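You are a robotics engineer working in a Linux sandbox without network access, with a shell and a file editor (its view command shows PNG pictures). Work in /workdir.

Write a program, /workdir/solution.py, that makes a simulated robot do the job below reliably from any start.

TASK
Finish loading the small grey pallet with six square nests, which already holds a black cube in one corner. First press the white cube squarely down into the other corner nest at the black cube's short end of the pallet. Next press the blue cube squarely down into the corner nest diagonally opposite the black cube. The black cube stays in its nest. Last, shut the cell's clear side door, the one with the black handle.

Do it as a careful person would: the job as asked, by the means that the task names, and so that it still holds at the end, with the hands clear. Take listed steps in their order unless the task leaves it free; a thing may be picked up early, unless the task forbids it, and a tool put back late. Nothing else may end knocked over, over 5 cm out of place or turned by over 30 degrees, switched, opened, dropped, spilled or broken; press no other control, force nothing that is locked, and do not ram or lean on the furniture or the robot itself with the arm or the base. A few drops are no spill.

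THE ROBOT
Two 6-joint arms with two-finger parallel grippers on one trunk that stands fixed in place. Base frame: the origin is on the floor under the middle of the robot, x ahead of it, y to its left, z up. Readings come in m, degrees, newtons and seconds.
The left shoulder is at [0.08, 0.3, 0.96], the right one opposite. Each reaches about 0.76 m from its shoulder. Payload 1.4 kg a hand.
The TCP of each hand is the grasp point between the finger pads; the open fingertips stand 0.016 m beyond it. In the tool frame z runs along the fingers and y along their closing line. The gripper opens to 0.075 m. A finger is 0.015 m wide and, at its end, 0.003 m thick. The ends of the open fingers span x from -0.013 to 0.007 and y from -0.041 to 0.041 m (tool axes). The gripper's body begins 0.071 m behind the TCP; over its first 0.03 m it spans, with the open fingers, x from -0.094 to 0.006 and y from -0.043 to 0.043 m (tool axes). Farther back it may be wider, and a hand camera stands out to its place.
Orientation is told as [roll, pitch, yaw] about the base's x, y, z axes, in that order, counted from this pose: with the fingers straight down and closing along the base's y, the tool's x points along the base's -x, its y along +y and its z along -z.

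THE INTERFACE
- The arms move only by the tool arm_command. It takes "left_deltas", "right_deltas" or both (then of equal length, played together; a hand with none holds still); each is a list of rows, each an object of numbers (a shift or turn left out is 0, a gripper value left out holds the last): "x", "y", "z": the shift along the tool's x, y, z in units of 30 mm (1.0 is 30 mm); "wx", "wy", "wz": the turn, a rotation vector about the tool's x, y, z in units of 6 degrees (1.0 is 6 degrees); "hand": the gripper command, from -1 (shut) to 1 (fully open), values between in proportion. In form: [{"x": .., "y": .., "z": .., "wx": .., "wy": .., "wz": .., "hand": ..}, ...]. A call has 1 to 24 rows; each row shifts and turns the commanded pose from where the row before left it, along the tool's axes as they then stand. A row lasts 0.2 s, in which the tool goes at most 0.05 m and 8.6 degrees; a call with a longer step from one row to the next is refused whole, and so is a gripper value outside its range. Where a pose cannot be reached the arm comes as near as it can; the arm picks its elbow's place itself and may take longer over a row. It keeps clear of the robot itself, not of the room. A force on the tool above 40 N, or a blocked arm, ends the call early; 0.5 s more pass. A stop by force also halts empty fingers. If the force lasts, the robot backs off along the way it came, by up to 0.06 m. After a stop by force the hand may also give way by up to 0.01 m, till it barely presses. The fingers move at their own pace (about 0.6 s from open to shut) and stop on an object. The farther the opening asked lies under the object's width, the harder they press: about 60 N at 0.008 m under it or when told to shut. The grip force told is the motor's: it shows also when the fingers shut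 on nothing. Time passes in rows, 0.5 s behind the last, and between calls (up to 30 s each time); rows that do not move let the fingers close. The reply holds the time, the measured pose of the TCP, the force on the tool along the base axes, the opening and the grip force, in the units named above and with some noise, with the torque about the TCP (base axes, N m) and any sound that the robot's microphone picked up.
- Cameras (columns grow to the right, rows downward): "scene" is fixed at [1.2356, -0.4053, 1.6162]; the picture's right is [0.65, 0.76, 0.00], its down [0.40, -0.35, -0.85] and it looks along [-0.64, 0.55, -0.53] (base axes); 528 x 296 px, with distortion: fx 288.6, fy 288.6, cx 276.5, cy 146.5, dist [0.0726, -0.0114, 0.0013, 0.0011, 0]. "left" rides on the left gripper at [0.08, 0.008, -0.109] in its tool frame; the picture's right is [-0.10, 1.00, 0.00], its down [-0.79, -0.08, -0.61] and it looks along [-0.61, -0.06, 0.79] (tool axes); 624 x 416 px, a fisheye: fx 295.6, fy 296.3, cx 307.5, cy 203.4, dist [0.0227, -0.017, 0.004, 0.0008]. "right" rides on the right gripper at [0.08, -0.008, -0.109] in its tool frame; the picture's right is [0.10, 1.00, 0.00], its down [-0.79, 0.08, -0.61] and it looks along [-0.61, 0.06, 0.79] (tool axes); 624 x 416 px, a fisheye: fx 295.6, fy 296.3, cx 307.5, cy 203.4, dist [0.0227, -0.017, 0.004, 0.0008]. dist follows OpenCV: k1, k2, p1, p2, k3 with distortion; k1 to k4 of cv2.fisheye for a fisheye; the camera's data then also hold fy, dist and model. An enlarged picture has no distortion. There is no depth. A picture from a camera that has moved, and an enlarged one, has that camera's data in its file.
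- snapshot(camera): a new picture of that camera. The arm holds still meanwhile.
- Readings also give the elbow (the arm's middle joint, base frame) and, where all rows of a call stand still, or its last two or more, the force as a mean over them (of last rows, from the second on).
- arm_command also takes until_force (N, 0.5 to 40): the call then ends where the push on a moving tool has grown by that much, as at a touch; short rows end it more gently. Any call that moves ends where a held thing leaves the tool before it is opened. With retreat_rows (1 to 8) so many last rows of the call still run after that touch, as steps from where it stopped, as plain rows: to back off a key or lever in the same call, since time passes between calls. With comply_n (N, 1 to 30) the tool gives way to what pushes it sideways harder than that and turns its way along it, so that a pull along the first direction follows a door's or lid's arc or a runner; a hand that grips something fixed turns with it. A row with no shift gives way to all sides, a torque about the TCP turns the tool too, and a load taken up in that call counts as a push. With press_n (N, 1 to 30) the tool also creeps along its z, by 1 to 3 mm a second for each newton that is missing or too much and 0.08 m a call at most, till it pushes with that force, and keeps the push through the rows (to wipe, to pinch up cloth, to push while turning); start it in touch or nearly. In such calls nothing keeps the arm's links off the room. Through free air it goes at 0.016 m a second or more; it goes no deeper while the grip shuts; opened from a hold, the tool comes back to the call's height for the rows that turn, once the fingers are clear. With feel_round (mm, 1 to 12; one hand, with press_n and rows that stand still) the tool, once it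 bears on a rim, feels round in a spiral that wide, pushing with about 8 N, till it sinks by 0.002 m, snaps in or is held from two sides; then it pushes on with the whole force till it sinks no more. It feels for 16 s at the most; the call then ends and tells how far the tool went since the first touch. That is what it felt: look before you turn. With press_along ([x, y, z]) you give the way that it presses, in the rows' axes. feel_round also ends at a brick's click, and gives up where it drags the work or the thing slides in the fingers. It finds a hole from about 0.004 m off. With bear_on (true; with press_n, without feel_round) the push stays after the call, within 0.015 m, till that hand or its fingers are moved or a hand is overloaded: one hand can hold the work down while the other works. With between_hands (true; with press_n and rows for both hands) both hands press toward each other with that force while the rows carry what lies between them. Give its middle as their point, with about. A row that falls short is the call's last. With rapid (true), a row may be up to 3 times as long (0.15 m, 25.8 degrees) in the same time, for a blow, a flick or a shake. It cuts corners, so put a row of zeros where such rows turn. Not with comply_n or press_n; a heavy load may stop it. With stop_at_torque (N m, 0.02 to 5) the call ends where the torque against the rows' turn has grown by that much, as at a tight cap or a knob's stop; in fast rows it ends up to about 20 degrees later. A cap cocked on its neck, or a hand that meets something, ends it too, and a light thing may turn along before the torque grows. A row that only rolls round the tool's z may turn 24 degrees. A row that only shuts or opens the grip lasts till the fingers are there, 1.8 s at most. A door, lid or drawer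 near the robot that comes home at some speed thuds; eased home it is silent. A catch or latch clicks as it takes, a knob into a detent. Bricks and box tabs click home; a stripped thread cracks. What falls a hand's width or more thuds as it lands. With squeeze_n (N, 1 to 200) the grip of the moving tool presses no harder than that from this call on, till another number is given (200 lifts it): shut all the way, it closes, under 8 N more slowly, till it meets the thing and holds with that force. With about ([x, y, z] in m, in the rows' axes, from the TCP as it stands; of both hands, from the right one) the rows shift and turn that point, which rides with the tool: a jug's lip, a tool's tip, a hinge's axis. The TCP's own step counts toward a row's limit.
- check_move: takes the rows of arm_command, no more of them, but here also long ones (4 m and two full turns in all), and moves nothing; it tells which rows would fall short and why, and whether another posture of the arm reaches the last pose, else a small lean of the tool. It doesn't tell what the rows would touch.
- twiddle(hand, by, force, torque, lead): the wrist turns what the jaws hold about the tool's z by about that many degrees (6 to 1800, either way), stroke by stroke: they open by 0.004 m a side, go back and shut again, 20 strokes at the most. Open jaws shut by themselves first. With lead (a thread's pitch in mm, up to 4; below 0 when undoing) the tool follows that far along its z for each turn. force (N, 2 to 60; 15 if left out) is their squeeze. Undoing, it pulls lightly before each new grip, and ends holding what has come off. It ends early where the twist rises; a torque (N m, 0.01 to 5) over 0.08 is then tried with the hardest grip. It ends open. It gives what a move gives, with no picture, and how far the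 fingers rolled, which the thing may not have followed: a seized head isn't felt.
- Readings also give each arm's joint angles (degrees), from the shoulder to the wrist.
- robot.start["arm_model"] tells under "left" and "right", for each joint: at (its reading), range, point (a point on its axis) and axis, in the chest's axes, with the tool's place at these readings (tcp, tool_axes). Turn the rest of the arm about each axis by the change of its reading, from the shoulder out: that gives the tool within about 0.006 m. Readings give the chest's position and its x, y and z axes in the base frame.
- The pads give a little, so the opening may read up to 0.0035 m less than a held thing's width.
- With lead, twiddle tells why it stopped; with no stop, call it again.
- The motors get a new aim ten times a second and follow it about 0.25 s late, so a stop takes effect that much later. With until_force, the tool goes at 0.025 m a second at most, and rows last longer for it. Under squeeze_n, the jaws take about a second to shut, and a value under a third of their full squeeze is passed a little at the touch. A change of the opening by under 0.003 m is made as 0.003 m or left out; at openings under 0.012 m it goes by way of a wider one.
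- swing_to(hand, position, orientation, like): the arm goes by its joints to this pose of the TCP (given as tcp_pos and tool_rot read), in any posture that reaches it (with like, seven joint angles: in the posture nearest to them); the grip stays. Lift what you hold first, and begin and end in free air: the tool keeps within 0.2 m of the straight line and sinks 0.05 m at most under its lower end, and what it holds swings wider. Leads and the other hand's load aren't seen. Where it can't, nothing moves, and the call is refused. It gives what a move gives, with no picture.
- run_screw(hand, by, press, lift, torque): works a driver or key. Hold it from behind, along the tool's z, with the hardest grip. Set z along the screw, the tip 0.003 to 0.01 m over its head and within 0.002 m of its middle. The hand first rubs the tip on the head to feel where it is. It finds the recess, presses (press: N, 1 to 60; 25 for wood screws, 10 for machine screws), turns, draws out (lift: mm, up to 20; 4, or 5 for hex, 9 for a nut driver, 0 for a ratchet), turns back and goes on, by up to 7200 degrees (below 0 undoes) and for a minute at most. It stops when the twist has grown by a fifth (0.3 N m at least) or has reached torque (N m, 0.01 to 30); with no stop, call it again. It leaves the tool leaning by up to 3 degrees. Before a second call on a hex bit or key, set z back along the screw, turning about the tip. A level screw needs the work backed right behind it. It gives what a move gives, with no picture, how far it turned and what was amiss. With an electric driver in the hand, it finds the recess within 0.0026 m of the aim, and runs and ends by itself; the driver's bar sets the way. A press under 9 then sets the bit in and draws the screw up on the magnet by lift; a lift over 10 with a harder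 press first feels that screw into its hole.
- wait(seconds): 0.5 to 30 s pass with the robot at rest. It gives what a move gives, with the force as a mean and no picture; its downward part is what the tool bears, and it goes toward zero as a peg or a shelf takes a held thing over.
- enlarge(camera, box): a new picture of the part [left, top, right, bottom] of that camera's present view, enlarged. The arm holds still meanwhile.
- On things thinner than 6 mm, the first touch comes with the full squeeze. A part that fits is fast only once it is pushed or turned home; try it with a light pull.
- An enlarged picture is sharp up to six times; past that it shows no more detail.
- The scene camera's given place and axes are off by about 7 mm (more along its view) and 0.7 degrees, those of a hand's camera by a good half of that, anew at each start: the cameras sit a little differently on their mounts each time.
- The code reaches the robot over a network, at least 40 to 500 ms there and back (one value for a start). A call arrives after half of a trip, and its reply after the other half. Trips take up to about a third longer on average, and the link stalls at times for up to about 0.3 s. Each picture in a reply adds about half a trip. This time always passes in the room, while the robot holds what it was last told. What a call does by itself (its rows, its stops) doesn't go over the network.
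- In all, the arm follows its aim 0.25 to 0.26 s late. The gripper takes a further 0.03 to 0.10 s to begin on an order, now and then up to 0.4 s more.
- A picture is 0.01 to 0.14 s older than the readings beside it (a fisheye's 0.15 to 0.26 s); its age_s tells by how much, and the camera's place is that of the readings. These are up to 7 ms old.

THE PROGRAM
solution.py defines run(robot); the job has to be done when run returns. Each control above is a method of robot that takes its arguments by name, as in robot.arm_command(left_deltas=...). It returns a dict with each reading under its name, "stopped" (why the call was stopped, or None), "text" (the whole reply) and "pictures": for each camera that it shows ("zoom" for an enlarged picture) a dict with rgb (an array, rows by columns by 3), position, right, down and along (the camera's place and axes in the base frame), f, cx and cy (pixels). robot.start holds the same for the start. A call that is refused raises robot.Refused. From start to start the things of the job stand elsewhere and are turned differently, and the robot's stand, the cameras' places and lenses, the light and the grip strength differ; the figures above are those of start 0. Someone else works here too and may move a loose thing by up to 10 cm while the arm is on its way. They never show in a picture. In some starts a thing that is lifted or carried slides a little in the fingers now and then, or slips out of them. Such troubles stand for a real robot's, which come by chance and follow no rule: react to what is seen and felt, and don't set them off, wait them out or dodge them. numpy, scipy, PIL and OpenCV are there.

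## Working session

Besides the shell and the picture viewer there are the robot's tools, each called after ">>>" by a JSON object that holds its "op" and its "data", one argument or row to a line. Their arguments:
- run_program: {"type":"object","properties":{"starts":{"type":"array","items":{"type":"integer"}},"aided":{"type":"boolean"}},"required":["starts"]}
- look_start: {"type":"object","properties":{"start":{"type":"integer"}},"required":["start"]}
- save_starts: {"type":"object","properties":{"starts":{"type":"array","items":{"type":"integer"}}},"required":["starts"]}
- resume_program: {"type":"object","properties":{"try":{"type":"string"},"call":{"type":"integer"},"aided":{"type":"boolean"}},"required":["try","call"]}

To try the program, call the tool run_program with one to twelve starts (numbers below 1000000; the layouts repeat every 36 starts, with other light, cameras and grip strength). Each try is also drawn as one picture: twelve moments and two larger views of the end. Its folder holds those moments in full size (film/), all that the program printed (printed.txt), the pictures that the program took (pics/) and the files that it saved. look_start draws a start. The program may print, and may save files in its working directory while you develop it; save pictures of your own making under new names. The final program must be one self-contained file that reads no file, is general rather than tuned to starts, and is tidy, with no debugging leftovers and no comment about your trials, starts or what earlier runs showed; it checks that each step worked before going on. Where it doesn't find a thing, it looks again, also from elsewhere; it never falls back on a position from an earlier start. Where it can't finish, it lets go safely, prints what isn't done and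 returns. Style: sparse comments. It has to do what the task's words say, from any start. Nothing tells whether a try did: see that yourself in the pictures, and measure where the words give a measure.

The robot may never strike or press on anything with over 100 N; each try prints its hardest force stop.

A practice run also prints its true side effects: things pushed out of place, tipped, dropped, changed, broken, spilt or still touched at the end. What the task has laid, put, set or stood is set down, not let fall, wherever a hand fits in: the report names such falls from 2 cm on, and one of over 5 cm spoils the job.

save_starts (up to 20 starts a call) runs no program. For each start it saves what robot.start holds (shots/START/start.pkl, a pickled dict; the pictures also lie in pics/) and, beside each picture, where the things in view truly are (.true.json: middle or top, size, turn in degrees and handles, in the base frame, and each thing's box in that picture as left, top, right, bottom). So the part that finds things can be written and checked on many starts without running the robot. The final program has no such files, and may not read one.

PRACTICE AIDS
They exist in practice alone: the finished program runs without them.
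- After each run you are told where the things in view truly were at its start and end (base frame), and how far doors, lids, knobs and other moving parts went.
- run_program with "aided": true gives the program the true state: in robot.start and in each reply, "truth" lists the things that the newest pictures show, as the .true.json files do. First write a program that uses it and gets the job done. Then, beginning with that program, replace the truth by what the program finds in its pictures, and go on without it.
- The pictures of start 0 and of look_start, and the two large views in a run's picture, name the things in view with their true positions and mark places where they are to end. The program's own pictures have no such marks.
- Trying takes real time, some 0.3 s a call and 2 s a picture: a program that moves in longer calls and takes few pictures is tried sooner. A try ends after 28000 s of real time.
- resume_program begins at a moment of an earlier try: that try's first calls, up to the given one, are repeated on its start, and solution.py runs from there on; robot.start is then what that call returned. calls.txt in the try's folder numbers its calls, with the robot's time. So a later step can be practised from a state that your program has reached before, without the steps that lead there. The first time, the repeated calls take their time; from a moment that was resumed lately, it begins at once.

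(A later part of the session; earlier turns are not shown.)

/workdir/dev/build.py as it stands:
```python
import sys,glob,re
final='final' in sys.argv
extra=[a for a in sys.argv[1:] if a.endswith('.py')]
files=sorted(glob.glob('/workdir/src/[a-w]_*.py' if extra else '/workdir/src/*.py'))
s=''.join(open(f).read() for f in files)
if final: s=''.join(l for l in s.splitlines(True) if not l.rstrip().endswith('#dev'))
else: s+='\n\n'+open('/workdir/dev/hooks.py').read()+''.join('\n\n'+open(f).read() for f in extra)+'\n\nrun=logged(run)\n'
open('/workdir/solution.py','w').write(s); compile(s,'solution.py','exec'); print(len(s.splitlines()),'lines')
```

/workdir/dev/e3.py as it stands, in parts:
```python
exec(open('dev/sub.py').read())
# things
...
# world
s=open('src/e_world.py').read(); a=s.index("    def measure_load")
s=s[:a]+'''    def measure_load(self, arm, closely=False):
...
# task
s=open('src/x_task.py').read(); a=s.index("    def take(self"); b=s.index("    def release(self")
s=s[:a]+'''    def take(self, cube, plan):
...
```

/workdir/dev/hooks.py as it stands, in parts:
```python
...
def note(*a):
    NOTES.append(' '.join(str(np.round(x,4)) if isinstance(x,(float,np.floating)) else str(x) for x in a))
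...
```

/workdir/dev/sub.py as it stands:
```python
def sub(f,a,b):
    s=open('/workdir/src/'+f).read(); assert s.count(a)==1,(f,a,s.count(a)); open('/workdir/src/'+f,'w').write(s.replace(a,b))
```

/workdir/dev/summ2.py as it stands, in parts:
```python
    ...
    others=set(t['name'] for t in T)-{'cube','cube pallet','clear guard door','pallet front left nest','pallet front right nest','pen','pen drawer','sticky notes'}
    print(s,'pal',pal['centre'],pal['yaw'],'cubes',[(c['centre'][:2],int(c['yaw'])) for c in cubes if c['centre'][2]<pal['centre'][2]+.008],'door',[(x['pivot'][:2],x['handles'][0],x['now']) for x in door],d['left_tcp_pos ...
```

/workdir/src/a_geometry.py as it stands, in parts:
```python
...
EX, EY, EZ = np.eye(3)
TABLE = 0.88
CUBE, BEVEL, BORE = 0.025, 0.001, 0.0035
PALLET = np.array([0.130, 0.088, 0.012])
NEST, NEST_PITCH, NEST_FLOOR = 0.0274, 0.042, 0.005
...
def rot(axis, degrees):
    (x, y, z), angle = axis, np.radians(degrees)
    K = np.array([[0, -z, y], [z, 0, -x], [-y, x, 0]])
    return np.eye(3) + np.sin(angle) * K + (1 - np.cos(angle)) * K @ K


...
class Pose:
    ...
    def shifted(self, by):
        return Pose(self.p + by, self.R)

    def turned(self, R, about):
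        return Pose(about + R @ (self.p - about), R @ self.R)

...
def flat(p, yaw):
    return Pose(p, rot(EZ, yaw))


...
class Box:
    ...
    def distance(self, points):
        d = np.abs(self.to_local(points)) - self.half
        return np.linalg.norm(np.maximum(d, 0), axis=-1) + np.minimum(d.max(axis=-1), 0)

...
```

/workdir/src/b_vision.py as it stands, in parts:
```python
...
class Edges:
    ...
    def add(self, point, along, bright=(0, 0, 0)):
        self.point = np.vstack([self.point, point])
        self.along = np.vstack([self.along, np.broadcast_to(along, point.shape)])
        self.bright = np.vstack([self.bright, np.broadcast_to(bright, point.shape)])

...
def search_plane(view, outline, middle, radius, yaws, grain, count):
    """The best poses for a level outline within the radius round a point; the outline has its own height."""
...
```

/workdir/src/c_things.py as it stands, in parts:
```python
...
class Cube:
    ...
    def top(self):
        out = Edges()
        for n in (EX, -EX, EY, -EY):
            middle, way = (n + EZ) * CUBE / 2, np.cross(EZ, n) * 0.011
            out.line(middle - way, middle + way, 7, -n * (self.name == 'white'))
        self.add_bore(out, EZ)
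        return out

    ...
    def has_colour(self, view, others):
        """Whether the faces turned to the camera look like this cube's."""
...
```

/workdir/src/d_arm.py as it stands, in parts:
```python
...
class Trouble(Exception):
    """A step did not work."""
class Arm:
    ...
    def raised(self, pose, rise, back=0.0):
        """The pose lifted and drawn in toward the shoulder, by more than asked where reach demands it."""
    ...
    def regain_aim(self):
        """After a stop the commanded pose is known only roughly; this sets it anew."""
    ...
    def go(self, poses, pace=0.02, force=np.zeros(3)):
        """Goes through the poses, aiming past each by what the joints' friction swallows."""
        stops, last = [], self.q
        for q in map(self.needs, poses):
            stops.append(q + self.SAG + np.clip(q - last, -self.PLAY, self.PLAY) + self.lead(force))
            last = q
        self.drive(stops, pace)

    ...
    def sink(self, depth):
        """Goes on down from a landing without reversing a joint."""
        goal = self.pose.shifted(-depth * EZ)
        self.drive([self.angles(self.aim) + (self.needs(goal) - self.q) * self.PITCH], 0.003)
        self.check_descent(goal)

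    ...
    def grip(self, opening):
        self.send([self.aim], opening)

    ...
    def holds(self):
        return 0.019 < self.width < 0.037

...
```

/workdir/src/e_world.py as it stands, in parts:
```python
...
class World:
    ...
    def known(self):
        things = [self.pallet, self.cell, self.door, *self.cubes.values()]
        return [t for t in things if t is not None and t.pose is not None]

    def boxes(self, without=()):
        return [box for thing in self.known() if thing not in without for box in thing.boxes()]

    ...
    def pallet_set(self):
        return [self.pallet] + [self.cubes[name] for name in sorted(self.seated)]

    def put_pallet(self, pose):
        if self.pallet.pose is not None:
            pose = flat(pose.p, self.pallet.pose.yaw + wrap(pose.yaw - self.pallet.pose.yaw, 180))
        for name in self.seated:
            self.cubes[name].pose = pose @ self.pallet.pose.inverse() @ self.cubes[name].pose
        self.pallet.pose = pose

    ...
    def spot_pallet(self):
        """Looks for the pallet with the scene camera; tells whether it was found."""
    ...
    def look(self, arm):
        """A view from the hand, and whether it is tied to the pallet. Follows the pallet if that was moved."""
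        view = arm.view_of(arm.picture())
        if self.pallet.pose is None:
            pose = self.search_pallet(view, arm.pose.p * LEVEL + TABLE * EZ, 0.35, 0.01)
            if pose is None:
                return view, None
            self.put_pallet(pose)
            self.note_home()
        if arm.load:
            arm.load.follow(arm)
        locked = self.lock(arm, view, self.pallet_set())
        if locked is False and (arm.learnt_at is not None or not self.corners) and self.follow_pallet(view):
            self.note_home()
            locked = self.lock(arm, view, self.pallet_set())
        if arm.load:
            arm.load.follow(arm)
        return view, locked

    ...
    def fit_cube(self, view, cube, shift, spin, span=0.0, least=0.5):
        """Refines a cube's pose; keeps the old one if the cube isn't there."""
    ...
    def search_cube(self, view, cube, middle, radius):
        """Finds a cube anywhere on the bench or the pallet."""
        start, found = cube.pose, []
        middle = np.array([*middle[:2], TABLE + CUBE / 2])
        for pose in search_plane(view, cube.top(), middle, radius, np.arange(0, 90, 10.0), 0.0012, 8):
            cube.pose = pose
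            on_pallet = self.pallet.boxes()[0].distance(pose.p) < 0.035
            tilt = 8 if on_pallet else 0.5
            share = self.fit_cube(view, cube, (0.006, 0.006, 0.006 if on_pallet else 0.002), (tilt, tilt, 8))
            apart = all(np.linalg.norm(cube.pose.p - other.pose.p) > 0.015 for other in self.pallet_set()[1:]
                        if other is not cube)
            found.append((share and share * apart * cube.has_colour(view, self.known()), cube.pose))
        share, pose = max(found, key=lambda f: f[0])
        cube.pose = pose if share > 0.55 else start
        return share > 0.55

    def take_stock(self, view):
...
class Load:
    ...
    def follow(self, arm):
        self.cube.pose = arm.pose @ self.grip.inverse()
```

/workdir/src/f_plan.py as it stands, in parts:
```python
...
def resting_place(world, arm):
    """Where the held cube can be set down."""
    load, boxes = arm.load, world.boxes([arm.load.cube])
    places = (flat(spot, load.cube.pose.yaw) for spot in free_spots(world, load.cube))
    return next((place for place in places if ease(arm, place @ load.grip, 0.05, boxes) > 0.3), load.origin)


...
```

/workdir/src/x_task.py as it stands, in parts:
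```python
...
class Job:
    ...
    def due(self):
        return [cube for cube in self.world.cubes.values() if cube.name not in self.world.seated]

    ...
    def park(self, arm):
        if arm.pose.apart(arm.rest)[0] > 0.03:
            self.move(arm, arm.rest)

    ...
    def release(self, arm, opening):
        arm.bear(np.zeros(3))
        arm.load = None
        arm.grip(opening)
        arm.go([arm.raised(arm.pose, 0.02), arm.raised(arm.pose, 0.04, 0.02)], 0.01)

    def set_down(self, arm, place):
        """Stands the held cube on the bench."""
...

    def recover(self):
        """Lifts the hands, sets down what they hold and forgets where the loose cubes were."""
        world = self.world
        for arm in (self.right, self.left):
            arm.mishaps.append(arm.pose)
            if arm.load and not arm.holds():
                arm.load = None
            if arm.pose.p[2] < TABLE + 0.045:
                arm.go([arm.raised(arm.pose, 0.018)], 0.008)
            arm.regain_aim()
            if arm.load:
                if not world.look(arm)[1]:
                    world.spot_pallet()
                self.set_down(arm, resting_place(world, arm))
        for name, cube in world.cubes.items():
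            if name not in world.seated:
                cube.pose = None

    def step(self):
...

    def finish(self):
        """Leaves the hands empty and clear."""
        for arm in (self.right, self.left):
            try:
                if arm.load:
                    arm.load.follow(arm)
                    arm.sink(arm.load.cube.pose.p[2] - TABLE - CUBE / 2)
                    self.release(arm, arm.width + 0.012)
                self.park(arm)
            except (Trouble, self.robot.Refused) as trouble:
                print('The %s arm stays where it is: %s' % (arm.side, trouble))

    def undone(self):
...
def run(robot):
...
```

```bash
cd /workdir && cat > /tmp/e.py <<'E'
exec(open('dev/sub.py').read())
sub('x_task.py','''    def recover(self):
        """Lifts the hands, sets down what they hold and forgets where the loose cubes were."""
        world = self.world
        for arm in (self.right, self.left):
            arm.mishaps.append(arm.pose)
            if arm.load and not arm.holds():
                arm.load = None
            if arm.pose.p[2] < TABLE + 0.045:
                arm.go([arm.raised(arm.pose, 0.018)], 0.008)
            arm.regain_aim()
            if arm.load:
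                if not world.look(arm)[1]:
                    world.spot_pallet()
                self.set_down(arm, resting_place(world, arm))
        for name, cube in world.cubes.items():
            if name not in world.seated:
                cube.pose = None
''','''    def free(self, arm):
        """Lifts a hand after a mishap and sets down what it still holds."""
        world = self.world
        arm.mishaps.append(arm.pose)
        arm.go([arm.raised(arm.pose, 0.018 * (arm.pose.p[2] < TABLE + 0.045))], 0.008)
        arm.regain_aim()
        if arm.load and arm.holds():
            if not world.look(arm)[1]:
                world.spot_pallet()
            self.set_down(arm, resting_place(world, arm))
        arm.load = None

    def recover(self):
        for arm in (self.right, self.left):
            self.free(arm)
        for cube in self.due():
            cube.pose = None
''')
sub('x_task.py','''    def finish(self):
        """Leaves the hands empty and clear."""
        for arm in (self.right, self.left):
            try:
                if arm.load:
                    arm.load.follow(arm)
                    arm.sink(arm.load.cube.pose.p[2] - TABLE - CUBE / 2)
                    self.release(arm, arm.width + 0.012)
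                self.park(arm)
            except (Trouble, self.robot.Refused) as trouble:
                print('The %s arm stays where it is: %s' % (arm.side, trouble))
''','''    def let_go(self, arm):
        """Lowers a held cube onto whatever lies under it and opens the fingers."""
        arm.load.follow(arm)
        with contextlib.suppress(Trouble):
            while arm.load.cube.pose.p[2] > TABLE + CUBE / 2 + 0.004:
                arm.sink(0.004)
        self.release(arm, arm.width + 0.012)

    def finish(self):
        """Leaves the hands empty and clear."""
        for arm, action in itertools.product((self.right, self.left), (self.free, self.let_go, self.park)):
            try:
                if arm.load or action == self.park:
                    action(arm)
            except (Trouble, self.robot.Refused) as trouble:
                print('Setback:', trouble)
''')
sub('x_task.py','''        arm.load.follow(arm)
        with contextlib.suppress(Trouble):
            while arm.load.cube.pose.p[2] > TABLE + CUBE / 2 + 0.004:
                arm.sink(0.004)
''','''        arm.load.follow(arm)
        for _ in range(int((arm.load.cube.pose.p[2] - TABLE - CUBE / 2) / 0.006) + 1):
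            arm.sink(0.006)
''')
sub('e_world.py','''        start, found = cube.pose, []
        middle = np.array([*middle[:2], TABLE + CUBE / 2])
        for pose in search_plane(view, cube.top(), middle, radius, np.arange(0, 90, 10.0), 0.0012, 8):
            cube.pose = pose
            on_pallet = self.pallet.boxes()[0].distance(pose.p) < 0.035
            tilt = 8 if on_pallet else 0.5
            share = self.fit_cube(view, cube, (0.006, 0.006, 0.006 if on_pallet else 0.002), (tilt, tilt, 8))
            apart = all(np.linalg.norm(cube.pose.p - other.pose.p) > 0.015 for other in self.pallet_set()[1:]
                        if other is not cube)
            found.append((share and share * apart * cube.has_colour(view, self.known()), cube.pose))
        share, pose = max(found, key=lambda f: f[0])
        cube.pose = pose if share > 0.55 else start
        return share > 0.55
''','''        start, found = cube.pose, [(0, None)]
        middle, rivals = np.array([*middle[:2], TABLE + CUBE / 2]), [c for c in self.pallet_set()[1:] if c is not cube]
        for guess in search_plane(view, cube.top(), middle, radius, np.arange(0, 90, 10.0), 0.0012, 12):
            for cube.pose, tilt in self.stances(guess, view.pose.p):
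                if cube.has_colour(view, self.known()):
                    share = self.fit_cube(view, cube, (0.005, 0.005, 0.002), (tilt, tilt, 8))
                    if all(np.linalg.norm(cube.pose.p - other.pose.p) > 0.015 for other in rivals):
                        found.append((share * cube.has_colour(view, self.known()) - 0.01 * tilt, cube.pose))
        share, pose = max(found, key=lambda f: f[0])
        cube.pose = pose if share > 0.53 else start
        return share > 0.53

    def stances(self, guess, eye):
        """How a cube seen at this place of the bench may truly stand, with the doubt in its tilt."""
        ray, pallet = guess(CUBE / 2 * EZ) - eye, self.pallet.boxes()[0]
        stances = [(guess, 0.5)] * bool(pallet.distance(guess.p) > 0.008)
        for height, tilt in ((NEST_FLOOR, 0), (PALLET[2], 0), (0.009, 15), (0.007, 28)):
            for axis in guess.R.T[:2] if tilt else [EX]:
                for R in [rot(axis, tilt), rot(axis, -tilt)][:1 + bool(tilt)]:
                    pose = guess.turned(R, guess(CUBE / 2 * EZ)).shifted(ray * height / ray[2])
                    stances += [(pose, 2 + tilt / 4)] * bool(pallet.distance(pose.p) < 0.02)
        return stances
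''')
E
python3 /tmp/e.py
cat > dev/x10.py <<'E'
MODES=__MODES__
def _mode(robot): return MODES.get(str(np.round(robot.start['right_tcp_pos'],4).tolist()))
_done=set()
def once(key):
    if key in _done: return False
    _done.add(key); note('TROUBLE injected',key); print('injected',key); return True
_load,_insert,_move=Job.load,Job.insert,Job.move
def load(self,cube):
    m=_mode(self.robot); W=self.world
    if m and cube.pose is not None and cube.name==m[1]:
        if m[0]=='cube' and once('cube'): cube.pose=flat(cube.pose.p+W.cell.pose.R@m[2],cube.pose.yaw+20)
        if m[0]=='pallet' and once('pallet'): W.put_pallet(flat(W.pallet.pose.p+W.cell.pose.R@m[2],W.pallet.pose.yaw+m[3])); W.homes=[W.pallet.pose]
    return _load(self,cube)
def move(self,arm,goal):
    m=_mode(self.robot); W=self.world
    if m and arm.load and arm.load.cube.name==m[1]:
        if m[0]=='drop' and once('drop'):
            _move(self,arm,arm.raised(goal.shifted(W.cell.pose.R@m[2]),0)); arm.grip(0.034); arm.grip(0.034); arm.go([arm.raised(arm.pose,0.012)]); arm.grip(0); arm.aim,arm.aim_lost=arm.read,True; raise Trouble('slipped out')
        if m[0]=='carry' and once('carry'):
            d=W.cell.pose.R@m[2]; W.put_pallet(flat(W.pallet.pose.p+d,W.pallet.pose.yaw)); W.homes=[W.pallet.pose]; goal=arm.raised(goal.shifted(d),0)
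        if m[0]=='slide' and once('slide'): arm.load.grip=Pose(m[2],rot(EY,m[3]))@arm.load.grip
    return _move(self,arm,goal)
Job.load,Job.move=load,move
E
cat > dev/inject.py <<'E'
import sys,pickle,numpy as np,subprocess
M=eval(sys.argv[1]); D={str(np.round(pickle.load(open(f'/workdir/shots/{s}/start.pkl','rb'))['right_tcp_pos'],4).tolist()):m for s,m in M.items()}
open('/workdir/dev/x10b.py','w').write(open('/workdir/dev/x10.py').read().replace('__MODES__',repr(D)))
subprocess.run('python3 dev/build.py src/x_task.py dev/x10b.py',shell=True)
E
python3 dev/inject.py "{4:('cube','white',[0.02,-0.08,0]), 5:('cube','blue',[-0.02,-0.09,0]), 6:('carry','white',[0.04,-0.05,0]), 15:('pallet','blue',[0.042,0,0],0), 21:('drop','white',[0.007,0.001,-0.008]), 23:('drop','blue',[0.0,-0.02,-0.008]), 32:('drop','white',[-0.024,0,-0.008]), 35:('slide','white',[0.002,0,-0.004],12)}"
```

```text
1832 lines
```

>>> {"op": "run_program", "data": {
  "starts": [4,5,6,15,21,23,32,35]
}}

```text
start 4: the program crashed; ended at 181 s after 99 calls; force stops 0; side effects: none; picture: runs/031_start4/film.png
truly, at the start (base frame, m): cube middle [0.553, -0.027, 0.892], turned -67.0 degrees; pallet front left nest top [0.604, -0.086, 0.885], turned -45.0 degrees; cube middle [0.697, -0.271, 0.892], turned -174.0 degrees; pallet front right nest top [0.663, -0.146, 0.885], turned -45.0 degrees; clear guard door middle [0.797, 0.41, 1.258], turned to 12.0 degrees (shut 0.0, open 95.0); cube pallet middle [0.648, -0.101, 0.886], turned -45.0 degrees; cube middle [0.634, -0.057, 0.897], turned -45.0 degrees; pen drawer middle [0.698, -0.177, 0.64], slid to 0.0 (shut 0.0, open 0.4)
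truly, at the end (base frame, m): cube middle [0.608, -0.085, 0.897], turned -45.0 degrees; pallet front left nest top [0.606, -0.085, 0.885], turned -45.0 degrees; cube middle [0.667, -0.144, 0.897], turned -135.0 degrees; pallet front right nest top [0.666, -0.144, 0.885], turned -45.0 degrees; clear guard door middle [0.848, 0.347, 1.258], turned to -0.0 degrees (shut 0.0, open 95.0)
truly, parts that move: clear guard door turns from 0 (shut) to 95 (open) degrees: 12 at the start, -0 to 12 on the way, -0 at the end; pen drawer slides from 0 (shut) to 400 (open) mm: 0 at the start, 0 to 0 on the way, 0 at the end; wavy front clamp lever turns from 0 (shut) to 90 (open) degrees: -0 at the start, -0 to -0 on the way, -0 at the end; wavy rear clamp lever turns from 0 (shut) to 90 (open) degrees: -0 at the start, -0 to -0 on the way, -0 at the end; spiral front clamp lever turns from 0 (shut) to 90 (open) degrees: -0 at the start, -0 to -0 on the way, -0 at the end; spiral rear clamp lever turns from 0 (shut) to 90 (open) degrees: -0 at the start, -0 to -0 on the way, -0 at the end; cube drawer slides from 0 (shut) to 400 (open) mm: 0 at the start, 0 to 0 on the way, 0 at the end
injected cube
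Done.
Traceback (most recent call last):
  File "solution.py", line 1439, in inner
    pickle.dump(REC,open('rec.pkl','wb'))
    ~~~~~~~~~~~^^^^^^^^^^^^^^^^^^^^^^^^^^
_pickle.PicklingError: Can't pickle <class '<run_path>.Pallet'>: import of module '<run_path>' failed

start 5: the program crashed; ended at 165 s after 85 calls; force stops 0; side effects: none; picture: runs/031_start5/film.png
truly, at the start (base frame, m): cube middle [0.57, -0.023, 0.892], turned 69.0 degrees; pallet front left nest top [0.594, -0.115, 0.885], turned -45.0 degrees; cube middle [0.695, -0.245, 0.892], turned -5.0 degrees; pallet front right nest top [0.653, -0.174, 0.885], turned -45.0 degrees; clear guard door middle [0.833, 0.375, 1.258], turned to 12.0 degrees (shut 0.0, open 95.0); cube pallet middle [0.639, -0.129, 0.886], turned -45.0 degrees; cube middle [0.624, -0.085, 0.897], turned -45.0 degrees; pen drawer middle [0.733, -0.212, 0.64], slid to 0.0 (shut 0.0, open 0.4)
truly, at the end (base frame, m): cube middle [0.595, -0.115, 0.897], turned 45.0 degrees; pallet front left nest top [0.594, -0.115, 0.885], turned -45.0 degrees; cube middle [0.655, -0.174, 0.897], turned 45.0 degrees; pallet front right nest top [0.654, -0.174, 0.885], turned -45.0 degrees; clear guard door middle [0.883, 0.312, 1.258], turned to -0.0 degrees (shut 0.0, open 95.0); cube pallet middle [0.639, -0.129, 0.886], turned -45.0 degrees; cube middle [0.624, -0.085, 0.897], turned -45.0 degrees
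truly, parts that move: clear guard door turns from 0 (shut) to 95 (open) degrees: 12 at the start, -0 to 12 on the way, -0 at the end; pen drawer slides from 0 (shut) to 400 (open) mm: 0 at the start, 0 to 0 on the way, 0 at the end; wavy front clamp lever turns from 0 (shut) to 90 (open) degrees: -0 at the start, -0 to -0 on the way, -0 at the end; spiral front clamp lever turns from 0 (shut) to 90 (open) degrees: -0 at the start, -0 to -0 on the way, -0 at the end; cube drawer slides from 0 (shut) to 400 (open) mm: 0 at the start, 0 to 0 on the way, 0 at the end
injected cube
Done.
Traceback (most recent call last):
  File "solution.py", line 1439, in inner
    pickle.dump(REC,open('rec.pkl','wb'))
    ~~~~~~~~~~~^^^^^^^^^^^^^^^^^^^^^^^^^^
_pickle.PicklingError: Can't pickle <class '<run_path>.Pallet'>: import of module '<run_path>' failed

start 6: the program crashed; ended at 251 s after 118 calls; force stops 0; side effects: none; picture: runs/031_start6/film.png
truly, at the start (base frame, m): cube middle [0.503, -0.019, 0.892], turned 62.0 degrees; pallet front left nest top [0.56, -0.081, 0.885], turned -45.0 degrees; cube middle [0.707, -0.281, 0.892], turned -68.0 degrees; pallet front right nest top [0.619, -0.14, 0.885], turned -45.0 degrees; clear guard door middle [0.797, 0.41, 1.258], turned to 12.0 degrees (shut 0.0, open 95.0); cube pallet middle [0.605, -0.095, 0.886], turned -45.0 degrees; cube middle [0.59, -0.051, 0.897], turned -45.0 degrees; pen middle [0.569, -0.074, 0.615], turned -49.0 degrees; pen drawer middle [0.698, -0.177, 0.64], slid to 0.0 (shut 0.0, open 0.4); sticky notes middle [0.735, -0.24, 0.614], turned -40.0 degrees
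truly, at the end (base frame, m): cube middle [0.562, -0.079, 0.897], turned 45.0 degrees; pallet front left nest top [0.561, -0.08, 0.885], turned -45.0 degrees; cube middle [0.621, -0.14, 0.897], turned -46.0 degrees; pallet front right nest top [0.62, -0.14, 0.885], turned -45.0 degrees; clear guard door middle [0.848, 0.347, 1.258], turned to -0.0 degrees (shut 0.0, open 95.0); cube pallet middle [0.605, -0.095, 0.886], turned -45.0 degrees
truly, parts that move: clear guard door turns from 0 (shut) to 95 (open) degrees: 12 at the start, -0 to 12 on the way, -0 at the end; pen drawer slides from 0 (shut) to 400 (open) mm: 0 at the start, 0 to 0 on the way, 0 at the end; wavy front clamp lever turns from 0 (shut) to 90 (open) degrees: -0 at the start, -0 to -0 on the way, -0 at the end; wavy rear clamp lever turns from 0 (shut) to 90 (open) degrees: -0 at the start, -0 to -0 on the way, -0 at the end; spiral front clamp lever turns from 0 (shut) to 90 (open) degrees: -0 at the start, -0 to -0 on the way, -0 at the end; spiral rear clamp lever turns from 0 (shut) to 90 (open) degrees: -0 at the start, -0 to -0 on the way, -0 at the end; cube drawer slides from 0 (shut) to 400 (open) mm: 0 at the start, 0 to 0 on the way, 0 at the end; main switch turns from 0 (shut) to 90 (open) degrees: 90 at the start, 90 to 90 on the way, 90 at the end
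injected carry
Setback: the blue cube cannot be seated as it is held
Done.
Traceback (most recent call last):
  File "solution.py", line 1439, in inner
    pickle.dump(REC,open('rec.pkl','wb'))
    ~~~~~~~~~~~^^^^^^^^^^^^^^^^^^^^^^^^^^
_pickle.PicklingError: Can't pickle <class '<run_path>.Pallet'>: import of module '<run_path>' failed

start 15: the program crashed; ended at 249 s after 145 calls; force stops 0; side effects: none; picture: runs/031_start15/film.png
truly, at the start (base frame, m): cube middle [0.522, -0.025, 0.892], turned -87.0 degrees; pallet front left nest top [0.557, -0.078, 0.885], turned -45.0 degrees; cube middle [0.67, -0.23, 0.892], turned -115.0 degrees; pallet front right nest top [0.617, -0.137, 0.885], turned -45.0 degrees; clear guard door middle [0.797, 0.41, 1.258], turned to 12.0 degrees (shut 0.0, open 95.0); cube pallet middle [0.602, -0.093, 0.886], turned -45.0 degrees; cube middle [0.587, -0.048, 0.897], turned -45.0 degrees; pen middle [0.569, -0.074, 0.615], turned -49.0 degrees; pen drawer middle [0.698, -0.177, 0.64], slid to 0.0 (shut 0.0, open 0.4); sticky notes middle [0.735, -0.24, 0.614], turned -40.0 degrees
truly, at the end (base frame, m): cube middle [0.555, -0.074, 0.897], turned -45.0 degrees; pallet front left nest top [0.555, -0.073, 0.885], turned -45.0 degrees; cube middle [0.614, -0.132, 0.897], turned 45.0 degrees; pallet front right nest top [0.614, -0.133, 0.885], turned -45.0 degrees; clear guard door middle [0.848, 0.347, 1.258], turned to -0.0 degrees (shut 0.0, open 95.0); cube pallet middle [0.599, -0.088, 0.886], turned -45.0 degrees; cube middle [0.585, -0.044, 0.897], turned -45.0 degrees
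truly, parts that move: clear guard door turns from 0 (shut) to 95 (open) degrees: 12 at the start, -0 to 12 on the way, -0 at the end; pen drawer slides from 0 (shut) to 400 (open) mm: 0 at the start, 0 to 0 on the way, 0 at the end; wavy front clamp lever turns from 0 (shut) to 90 (open) degrees: -0 at the start, -0 to -0 on the way, -0 at the end; wavy rear clamp lever turns from 0 (shut) to 90 (open) degrees: -0 at the start, -0 to -0 on the way, -0 at the end; spiral front clamp lever turns from 0 (shut) to 90 (open) degrees: -0 at the start, -0 to -0 on the way, -0 at the end; spiral rear clamp lever turns from 0 (shut) to 90 (open) degrees: -0 at the start, -0 to -0 on the way, -0 at the end; cube drawer slides from 0 (shut) to 400 (open) mm: 0 at the start, 0 to 0 on the way, 0 at the end
injected pallet
Setback: the blue cube is not seen in the fingers
Done.
Traceback (most recent call last):
  File "solution.py", line 1439, in inner
    pickle.dump(REC,open('rec.pkl','wb'))
    ~~~~~~~~~~~^^^^^^^^^^^^^^^^^^^^^^^^^^
_pickle.PicklingError: Can't pickle <class '<run_path>.Pallet'>: import of module '<run_path>' failed

start 21: the program crashed; ended at 262 s after 133 calls; force stops 0; side effects: none; picture: runs/031_start21/film.png
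truly, at the start (base frame, m): cube middle [0.52, 0.002, 0.892], turned -85.0 degrees; pallet front left nest top [0.566, -0.086, 0.885], turned -45.0 degrees; cube middle [0.687, -0.209, 0.892], turned -66.0 degrees; pallet front right nest top [0.625, -0.146, 0.885], turned -45.0 degrees; clear guard door middle [0.797, 0.41, 1.258], turned to 12.0 degrees (shut 0.0, open 95.0); cube pallet middle [0.61, -0.101, 0.886], turned -45.0 degrees; cube middle [0.595, -0.057, 0.897], turned -45.0 degrees; pen drawer middle [0.698, -0.177, 0.64], slid to 0.0 (shut 0.0, open 0.4); sticky notes middle [0.735, -0.24, 0.614], turned -40.0 degrees
truly, at the end (base frame, m): cube middle [0.567, -0.086, 0.897], turned -44.0 degrees; pallet front left nest top [0.566, -0.087, 0.885], turned -44.0 degrees; cube middle [0.627, -0.145, 0.897], turned -44.0 degrees; pallet front right nest top [0.626, -0.145, 0.885], turned -44.0 degrees; clear guard door middle [0.848, 0.347, 1.258], turned to -0.0 degrees (shut 0.0, open 95.0); cube pallet middle [0.611, -0.101, 0.886], turned -44.0 degrees; cube middle [0.596, -0.057, 0.897], turned -44.0 degrees
truly, parts that move: clear guard door turns from 0 (shut) to 95 (open) degrees: 12 at the start, -0 to 12 on the way, -0 at the end; pen drawer slides from 0 (shut) to 400 (open) mm: 0 at the start, 0 to 0 on the way, 0 at the end; wavy front clamp lever turns from 0 (shut) to 90 (open) degrees: -0 at the start, -0 to -0 on the way, -0 at the end; wavy rear clamp lever turns from 0 (shut) to 90 (open) degrees: -0 at the start, -0 to -0 on the way, -0 at the end; spiral front clamp lever turns from 0 (shut) to 90 (open) degrees: -0 at the start, -0 to -0 on the way, -0 at the end; spiral rear clamp lever turns from 0 (shut) to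 90 (open) degrees: -0 at the start, -0 to -0 on the way, -0 at the end; cube drawer slides from 0 (shut) to 400 (open) mm: 0 at the start, 0 to 0 on the way, 0 at the end
injected drop
Setback: slipped out
Setback: the right hand is held up on its way down
Done.
Traceback (most recent call last):
  File "solution.py", line 1439, in inner
    pickle.dump(REC,open('rec.pkl','wb'))
    ~~~~~~~~~~~^^^^^^^^^^^^^^^^^^^^^^^^^^
_pickle.PicklingError: Can't pickle <class '<run_path>.Pallet'>: import of module '<run_path>' failed

start 23: the program crashed; ended at 222 s after 131 calls; force stops 0; side effects: none; picture: runs/031_start23/film.png
truly, at the start (base frame, m): cube middle [0.535, 0.065, 0.892], turned -38.0 degrees; pallet front left nest top [0.561, -0.011, 0.885], turned -45.0 degrees; cube middle [0.716, -0.192, 0.892], turned -144.0 degrees; pallet front right nest top [0.62, -0.07, 0.885], turned -45.0 degrees; clear guard door middle [0.797, 0.481, 1.258], turned to 12.0 degrees (shut 0.0, open 95.0); cube pallet middle [0.605, -0.025, 0.886], turned -45.0 degrees; cube middle [0.59, 0.019, 0.897], turned -45.0 degrees; pen middle [0.569, -0.003, 0.615], turned -49.0 degrees; pen drawer middle [0.698, -0.106, 0.64], slid to 0.0 (shut 0.0, open 0.4)
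truly, at the end (base frame, m): cube middle [0.564, -0.01, 0.897], turned -44.0 degrees; pallet front left nest top [0.562, -0.01, 0.885], turned -45.0 degrees; cube middle [0.623, -0.069, 0.897], turned 1.0 degrees; pallet front right nest top [0.622, -0.069, 0.885], turned -45.0 degrees; clear guard door middle [0.848, 0.418, 1.258], turned to -0.0 degrees (shut 0.0, open 95.0)
truly, parts that move: clear guard door turns from 0 (shut) to 95 (open) degrees: 12 at the start, -0 to 12 on the way, -0 at the end; pen drawer slides from 0 (shut) to 400 (open) mm: 0 at the start, 0 to 0 on the way, 0 at the end; wavy front clamp lever turns from 0 (shut) to 90 (open) degrees: -0 at the start, -0 to -0 on the way, -0 at the end; wavy rear clamp lever turns from 0 (shut) to 90 (open) degrees: -0 at the start, -0 to -0 on the way, -0 at the end; spiral front clamp lever turns from 0 (shut) to 90 (open) degrees: -0 at the start, -0 to -0 on the way, -0 at the end; spiral rear clamp lever turns from 0 (shut) to 90 (open) degrees: -0 at the start, -0 to -0 on the way, -0 at the end; cube drawer slides from 0 (shut) to 400 (open) mm: 0 at the start, 0 to 0 on the way, 0 at the end
injected drop
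Setback: slipped out
Done.
Traceback (most recent call last):
  File "solution.py", line 1439, in inner
    pickle.dump(REC,open('rec.pkl','wb'))
    ~~~~~~~~~~~^^^^^^^^^^^^^^^^^^^^^^^^^^
_pickle.PicklingError: Can't pickle <class '<run_path>.Pallet'>: import of module '<run_path>' failed

start 32: the program crashed; ended at 200 s after 108 calls; force stops 0; side effects: none; picture: runs/031_start32/film.png
truly, at the start (base frame, m): cube middle [0.506, -0.036, 0.892], turned -79.0 degrees; pallet front left nest top [0.585, -0.105, 0.885], turned -45.0 degrees; cube middle [0.699, -0.274, 0.892], turned 38.0 degrees; pallet front right nest top [0.644, -0.165, 0.885], turned -45.0 degrees; clear guard door middle [0.797, 0.41, 1.258], turned to 12.0 degrees (shut 0.0, open 95.0); cube pallet middle [0.629, -0.12, 0.886], turned -45.0 degrees; cube middle [0.614, -0.076, 0.897], turned -45.0 degrees; pen middle [0.569, -0.074, 0.615], turned -49.0 degrees; pen drawer middle [0.698, -0.177, 0.64], slid to 0.0 (shut 0.0, open 0.4); sticky notes middle [0.735, -0.24, 0.614], turned -40.0 degrees
truly, at the end (base frame, m): cube middle [0.587, -0.105, 0.897], turned -179.0 degrees; pallet front left nest top [0.585, -0.105, 0.885], turned -45.0 degrees; cube middle [0.646, -0.164, 0.897], turned 45.0 degrees; pallet front right nest top [0.644, -0.165, 0.885], turned -45.0 degrees; clear guard door middle [0.848, 0.347, 1.258], turned to -0.0 degrees (shut 0.0, open 95.0); cube pallet middle [0.63, -0.12, 0.886], turned -45.0 degrees; cube middle [0.615, -0.076, 0.897], turned -45.0 degrees
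truly, parts that move: clear guard door turns from 0 (shut) to 95 (open) degrees: 12 at the start, -0 to 12 on the way, -0 at the end; pen drawer slides from 0 (shut) to 400 (open) mm: 0 at the start, 0 to 0 on the way, 0 at the end; wavy front clamp lever turns from 0 (shut) to 90 (open) degrees: -0 at the start, -0 to -0 on the way, -0 at the end; wavy rear clamp lever turns from 0 (shut) to 90 (open) degrees: -0 at the start, -0 to -0 on the way, -0 at the end; spiral front clamp lever turns from 0 (shut) to 90 (open) degrees: -0 at the start, -0 to -0 on the way, -0 at the end; spiral rear clamp lever turns from 0 (shut) to 90 (open) degrees: -0 at the start, -0 to -0 on the way, -0 at the end; cube drawer slides from 0 (shut) to 400 (open) mm: 0 at the start, 0 to 0 on the way, 0 at the end; main switch turns from 0 (shut) to 90 (open) degrees: 90 at the start, 90 to 90 on the way, 90 at the end
injected drop
Setback: slipped out
Done.
Traceback (most recent call last):
  File "solution.py", line 1439, in inner
    pickle.dump(REC,open('rec.pkl','wb'))
    ~~~~~~~~~~~^^^^^^^^^^^^^^^^^^^^^^^^^^
_pickle.PicklingError: Can't pickle <class '<run_path>.Pallet'>: import of module '<run_path>' failed

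start 35: the program crashed; ended at 180 s after 108 calls; force stops 0; side effects: none; picture: runs/031_start35/film.png
truly, at the start (base frame, m): cube middle [0.571, 0.035, 0.892], turned 3.0 degrees; pallet front left nest top [0.563, -0.083, 0.885], turned -45.0 degrees; cube middle [0.672, -0.223, 0.892], turned -72.0 degrees; pallet front right nest top [0.622, -0.143, 0.885], turned -45.0 degrees; clear guard door middle [0.797, 0.41, 1.258], turned to 12.0 degrees (shut 0.0, open 95.0); cube pallet middle [0.607, -0.098, 0.886], turned -45.0 degrees; cube middle [0.593, -0.054, 0.897], turned -45.0 degrees; pen middle [0.569, -0.074, 0.615], turned -49.0 degrees; pen drawer middle [0.698, -0.177, 0.64], slid to 0.0 (shut 0.0, open 0.4); sticky notes middle [0.735, -0.24, 0.614], turned -40.0 degrees
truly, at the end (base frame, m): cube middle [0.564, -0.084, 0.897], turned 45.0 degrees; pallet front left nest top [0.563, -0.083, 0.885], turned -45.0 degrees; cube middle [0.624, -0.143, 0.897], turned -45.0 degrees; pallet front right nest top [0.623, -0.143, 0.885], turned -45.0 degrees; clear guard door middle [0.848, 0.347, 1.258], turned to -0.0 degrees (shut 0.0, open 95.0); cube pallet middle [0.608, -0.098, 0.886], turned -45.0 degrees; cube middle [0.593, -0.054, 0.897], turned -45.0 degrees
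truly, parts that move: clear guard door turns from 0 (shut) to 95 (open) degrees: 12 at the start, -0 to 12 on the way, -0 at the end; pen drawer slides from 0 (shut) to 400 (open) mm: 0 at the start, 0 to 0 on the way, 0 at the end; wavy front clamp lever turns from 0 (shut) to 90 (open) degrees: -0 at the start, -0 to -0 on the way, -0 at the end; wavy rear clamp lever turns from 0 (shut) to 90 (open) degrees: -0 at the start, -0 to -0 on the way, -0 at the end; spiral front clamp lever turns from 0 (shut) to 90 (open) degrees: -0 at the start, -0 to -0 on the way, -0 at the end; spiral rear clamp lever turns from 0 (shut) to 90 (open) degrees: -0 at the start, -0 to -0 on the way, -0 at the end; cube drawer slides from 0 (shut) to 400 (open) mm: 0 at the start, 0 to 0 on the way, 0 at the end
Setback: the white cube sits askew in the fingers
injected slide
Done.
Traceback (most recent call last):
  File "solution.py", line 1439, in inner
    pickle.dump(REC,open('rec.pkl','wb'))
    ~~~~~~~~~~~^^^^^^^^^^^^^^^^^^^^^^^^^^
_pickle.PicklingError: Can't pickle <class '<run_path>.Pallet'>: import of module '<run_path>' failed
```

```bash
cd /workdir && python3 dev/s.py 031 | cut -c1-260
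```

```text
031_start15 locks 38 [0.47, 0.71, 0.73, 0.83] 
  white2.0directright,4.0,41,7,0,46 2/16 2/1 e75.0 w23.9 | b 0.4/26 1.8/12 1.4/8 0.8/12 0.7/3 e74.0 S[-0.4,0.1,0.4]
  !!injected pallet 
  blue1.8directright,3.7,53,7,0,46 follow(0.50,1.,-5.9,0.7,-0.35) 5/18 4/14 2/19 3/2 e59.0 w23.9 | 2.5/26 1.9/12 0.3/11 1.0/3 e65.0
  blue2.0directright,3.1,53,7,24,53 0/19 1/-1 e63.0 w23.9 | b
  !!the blue cube is not seen in the fingers 
  blue2.0directright,3.6,51,7,12,50 4/18 2/16 2/0 e63.0 w24.3 | b 0.6/28 2.9/7 1.0/14 0.4/12 0.7/1 e75.0 S[0.2,-1.1,0.1] door(1.0,11.88)<click> push-0.5/6.5 door(1.0,0.203)
031_start21 locks 36 [0.7, 0.8, 0.82, 0.83] 
  white2.0directright,4.0,41,7,0,46 1/16 1/-0 e70.0 w24.0 |
  !!injected drop 
  !!slipped out  S[-0.7,1.2,4.3]
  white1.8directright,2.3,51,7,0,36 S[-1.2,1.2,3.8] S[-1.3,0.1,3.8] 3/16 S[-1.6,-1.2,3.2] 2/17 S[-1.8,-1.2,3.3] 1/17
  !!the right hand is held up on its way down  S[-1.3,1.7,4.3]
  white1.8directright,1.8,51,7,0,36 S[-1.9,1.3,3.7] S[-1.6,0.3,3.6] 1/16 S[-1.9,0.4,3.7] 1/1 e99.0 w24.0 | b b 1.4/26 b 2.8/13 b 1.2/10 0.5/11 0.7/2 e90.0 S[0.4,-1.2,0.5]
  blue2.0directright,3.7,53,7,0,46 3/18 2/17 1/-0 e61.0 w24.0 | 1.0/28 0.8/13 b 4.2/7 b 2.3/10 1.5/9 1.6/3 e74.0 S[-0.2,-0.2,0.2] door(1.0,11.95)<click> push-0.5/8.0 door(1.0,0.219)
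031_start23 locks 30 [0.65, 0.81, 0.83, 0.85] 
  white2.0directright,4.0,45,7,0,46 1/14 1/4 2/-3 e64.0 w24.0 | b 1.7/25 0.2/12 0.5/2 e72.0 S[-0.2,-1.2,0.4]
  blue1.9rakeright,3.1,56 3/15 1/19 2/1 e62.0 raked(0.,0.,0.,-2.8)
  blue1.9directright,3.9,48,7,0,46 0/16 1/-1 e66.0 w24.0 | b
  !!injected drop 
  !!slipped out 
  blue1.9directright,3.9,48,7,0,46 2/15 2/-0 e83.0 w24.2 | b b 3.3/23 1.2/9 1.5/11 1.1/11 1.0/11 1.1/9 0.7/10 0.5/5 0.1/2 e61.0 S[-0.8,-1.6,0.2] door(1.0,11.92)<click> push-0.5/8.7 door(1.0,0.075)
031_start32 locks 25 [0.69, 0.76, 0.81, 0.82] 
  white2.0directright,4.0,41,7,0,46 1/16 1/1 e90.0 w23.9 |
  !!injected drop 
  !!slipped out 
  white2.0directright,3.7,45,7,12,50 2/14 1/2 e66.0 w23.9 | 3.1/26 1.0/13 0.7/12 0.8/2 e79.0 S[-0.6,-1.3,0.3]
  blue1.9directright,3.4,53,7,-12,50 2/16 1/2 e60.0 w24.4 | b 3.1/25 0.9/12 1.2/13 0.2/13 0.2/1 e73.0 S[-0.4,-0.7,0.4] door(1.0,12.09)<click> push-0.5/9.6 door(1.0,0.172)
031_start35 locks 22 [0.69, 0.82, 0.83, 0.85] 
  white2.0directright,3.3,51,7,-24,53 3/16 1/16 1/2 e58.0 w30.9 |
  !!the white cube sits askew in the fingers 
  !!injected slide 
  white2.0directright,4.0,41,7,0,46 0/16 1/2 e66.0 w23.9 | b 2.5/25 0.6/14 b 0.6/1 e77.0 S[-0.6,-0.8,0.5]
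  blue2.0directright,3.9,48,7,0,46 3/18 1/19 1/-0 e66.0 w23.9 | 2.6/25 0.5/14 0.6/0 e72.0 S[-0.9,-1.3,0.1] door(1.0,11.97)<click> push-0.5/8.1 door(1.0,0.272)
031_start4 locks 30 [0.7, 0.74, 0.81, 0.83] 
  !!injected cube 
  white2.0directright,4.0,41,7,0,46
  white2.0directright,4.0,41,7,0,46 1/12 2/4 2/-1 e78.0 w24.1 | 1.3/26 3.6/13 0.8/8 2.0/7 1.1/12 1.2/4 e66.0 S[-0.6,-1.,0.5]
  blue1.8directright,3.8,51,7,0,46 5/21 1/13 1/1 e68.0 w24.0 | 3.3/25 1.3/8 1.6/12 1.9/12 1.3/11 0.8/12 0.5/4 e62.0 S[-1.2,-0.9,0.2] door(1.0,11.92)<click> push-0.5/9.8 door(1.0,0.187)
031_start5 locks 20 [0.6, 0.83, 0.86, 0.87] 
  white2.0directright,3.9,48,7,0,46 2/16 2/1 e63.0 w24.1 | 0.9/26 1.3/10 0.2/12 0.2/2 e78.0 S[-0.4,-0.4,0.3]
  !!injected cube 
  blue1.8directright,3.8,51,7,0,46
  blue1.8directright,3.7,51,7,0,46 2/18 1/0 e58.0 w24.1 | 3.1/22 2.0/10 0.4/11 0.9/2 e61.0 S[-0.4,-1.1,0.1] door(1.0,11.56)<click> push-0.5/6.1 door(1.0,0.229)
031_start6 locks 23 [0.12, 0.78, 0.82, 0.85] 
  white2.0directright,4.0,41,7,0,46 2/16 2/-0 e83.0 w24.1 | b
  !!injected carry  follow(0.17,4.9,1.4,0.2,-0.50) 51.4/25 0.5/26 1.1/11 1.1/11 0.5/10 0.3/3 e77.0 S[0.5,-1.1,0.5]
  blue2.0directright,3.5,55,7,0,46 3/13 1/21 2/-2 e58.0 w24.1 |
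  !!the blue cube cannot be seated as it is held 
  blue2.0directright,3.1,53,7,-12,50 3/16 2/-0 e53.0 w24.2 | b 2.7/26 0.9/12 0.9/10 0.8/2 e77.0 S[-0.5,-0.6,-0.,] door(1.0,11.92)<click> push-1.5/6.5 door(1.0,0.100)
```

```bash
cd /workdir && cat dev/hooks.py && cat dev/build.py && wc -l src/*.py
```

```text
import pickle,traceback,time
np.set_printoptions(precision=4,suppress=True,linewidth=200)
LOG=[]; NOTES=[]; STATE={}
def note(*a):
    NOTES.append(' '.join(str(np.round(x,4)) if isinstance(x,(float,np.floating)) else str(x) for x in a))
def mm(v): return np.round(np.asarray(v)*1e3,1)
def deg(R): return np.round(np.degrees(rotvec(R)),1)
class Proxy:
    def __init__(s,r): s._r=r; s.start=r.start; s.Refused=r.Refused; s.n=0; s.truth=r.start.get('truth')
    def __getattr__(s,k):
        f=getattr(s._r,k)
        def g(**kw):
            s.n+=1; r=f(**kw); STATE['n']=s.n
            if r.get('truth'): s.truth=r['truth']
            if k in('snapshot','enlarge'): note('  [%d]'%s.n,k,kw['camera']); STATE['pics']=STATE.get('pics',0)+1
            if r.get('stopped') or 'sound' in r.get('text','').lower() or 'heard' in r.get('text','').lower(): note('  [%d] !!'%s.n,r.get('stopped'),[l for l in r['text'].split('\n') if not any(w in l for w in ('tcp_pos','tool_rot','_wrist','gripper_w','finger_f','joint ang','elbow','chest','time_s'))])
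            return r
        return g
def logged(run):
    def inner(robot):
        _wrap()
        try: run(Proxy(robot))
        except Exception: note(traceback.format_exc()); print(traceback.format_exc()[-600:])
        open('notes.txt','w').write('\n'.join(NOTES)+'\n')
        pickle.dump(REC,open('rec.pkl','wb'))
        pickle.dump([(s,a,q,{k:v for k,v in r.items() if k not in('pictures','truth')},o) for s,a,q,r,o in LOG],open('log.pkl','wb'))
    return inner
REC=[]
def _state(world): return {k:(None if t is None or t.pose is None else (t.pose.p,t.pose.R)) for k,t in dict(world.cubes,pallet=world.pallet,cell=world.cell,door=world.door).items()}
def _wrap():
    vo=Arm.view_of
    def view_of(self,picture):
        v=vo(self,picture); v.n=STATE.get('pics'); v.hand=(v.pose.inverse()@self.pose,self.width,self.side); return v
    Arm.view_of=view_of
    def rec(name):
        f=getattr(World,name)
        def g(self,*a,**k):
            view=[x for x in a if isinstance(x,View)][0]; before=_state(self); vp=(view.pose.p,view.pose.R); r=f(self,*a,**k)
            if hasattr(view,'n'): REC.append(dict(f=name,n=view.n,cube=[x.name for x in a if isinstance(x,Cube)],hand=(view.hand[0].p,view.hand[0].R)+view.hand[1:],vp0=vp,vp=(view.pose.p,view.pose.R),before=before,after=_state(self),seated=set(self.seated),corners=self.corners,r=r,args=[x for x in a if not isinstance(x,(View,Cube,Arm))],k=k))
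            return r
        setattr(World,name,g)
    for n in ('lock','fit_cube','find_black','find_cell','find_door'): rec(n)
import sys,glob,re
final='final' in sys.argv
extra=[a for a in sys.argv[1:] if a.endswith('.py')]
files=sorted(glob.glob('/workdir/src/[a-w]_*.py' if extra else '/workdir/src/*.py'))
s=''.join(open(f).read() for f in files)
if final: s=''.join(l for l in s.splitlines(True) if not l.rstrip().endswith('#dev'))
else: s+='\n\n'+open('/workdir/dev/hooks.py').read()+''.join('\n\n'+open(f).read() for f in extra)+'\n\nrun=logged(run)\n'
open('/workdir/solution.py','w').write(s); compile(s,'solution.py','exec'); print(len(s.splitlines()),'lines')
  103 src/a_geometry.py
  263 src/b_vision.py
  225 src/c_things.py
  245 src/d_arm.py
  299 src/e_world.py
  277 src/f_plan.py
  346 src/x_task.py
 1758 total
```

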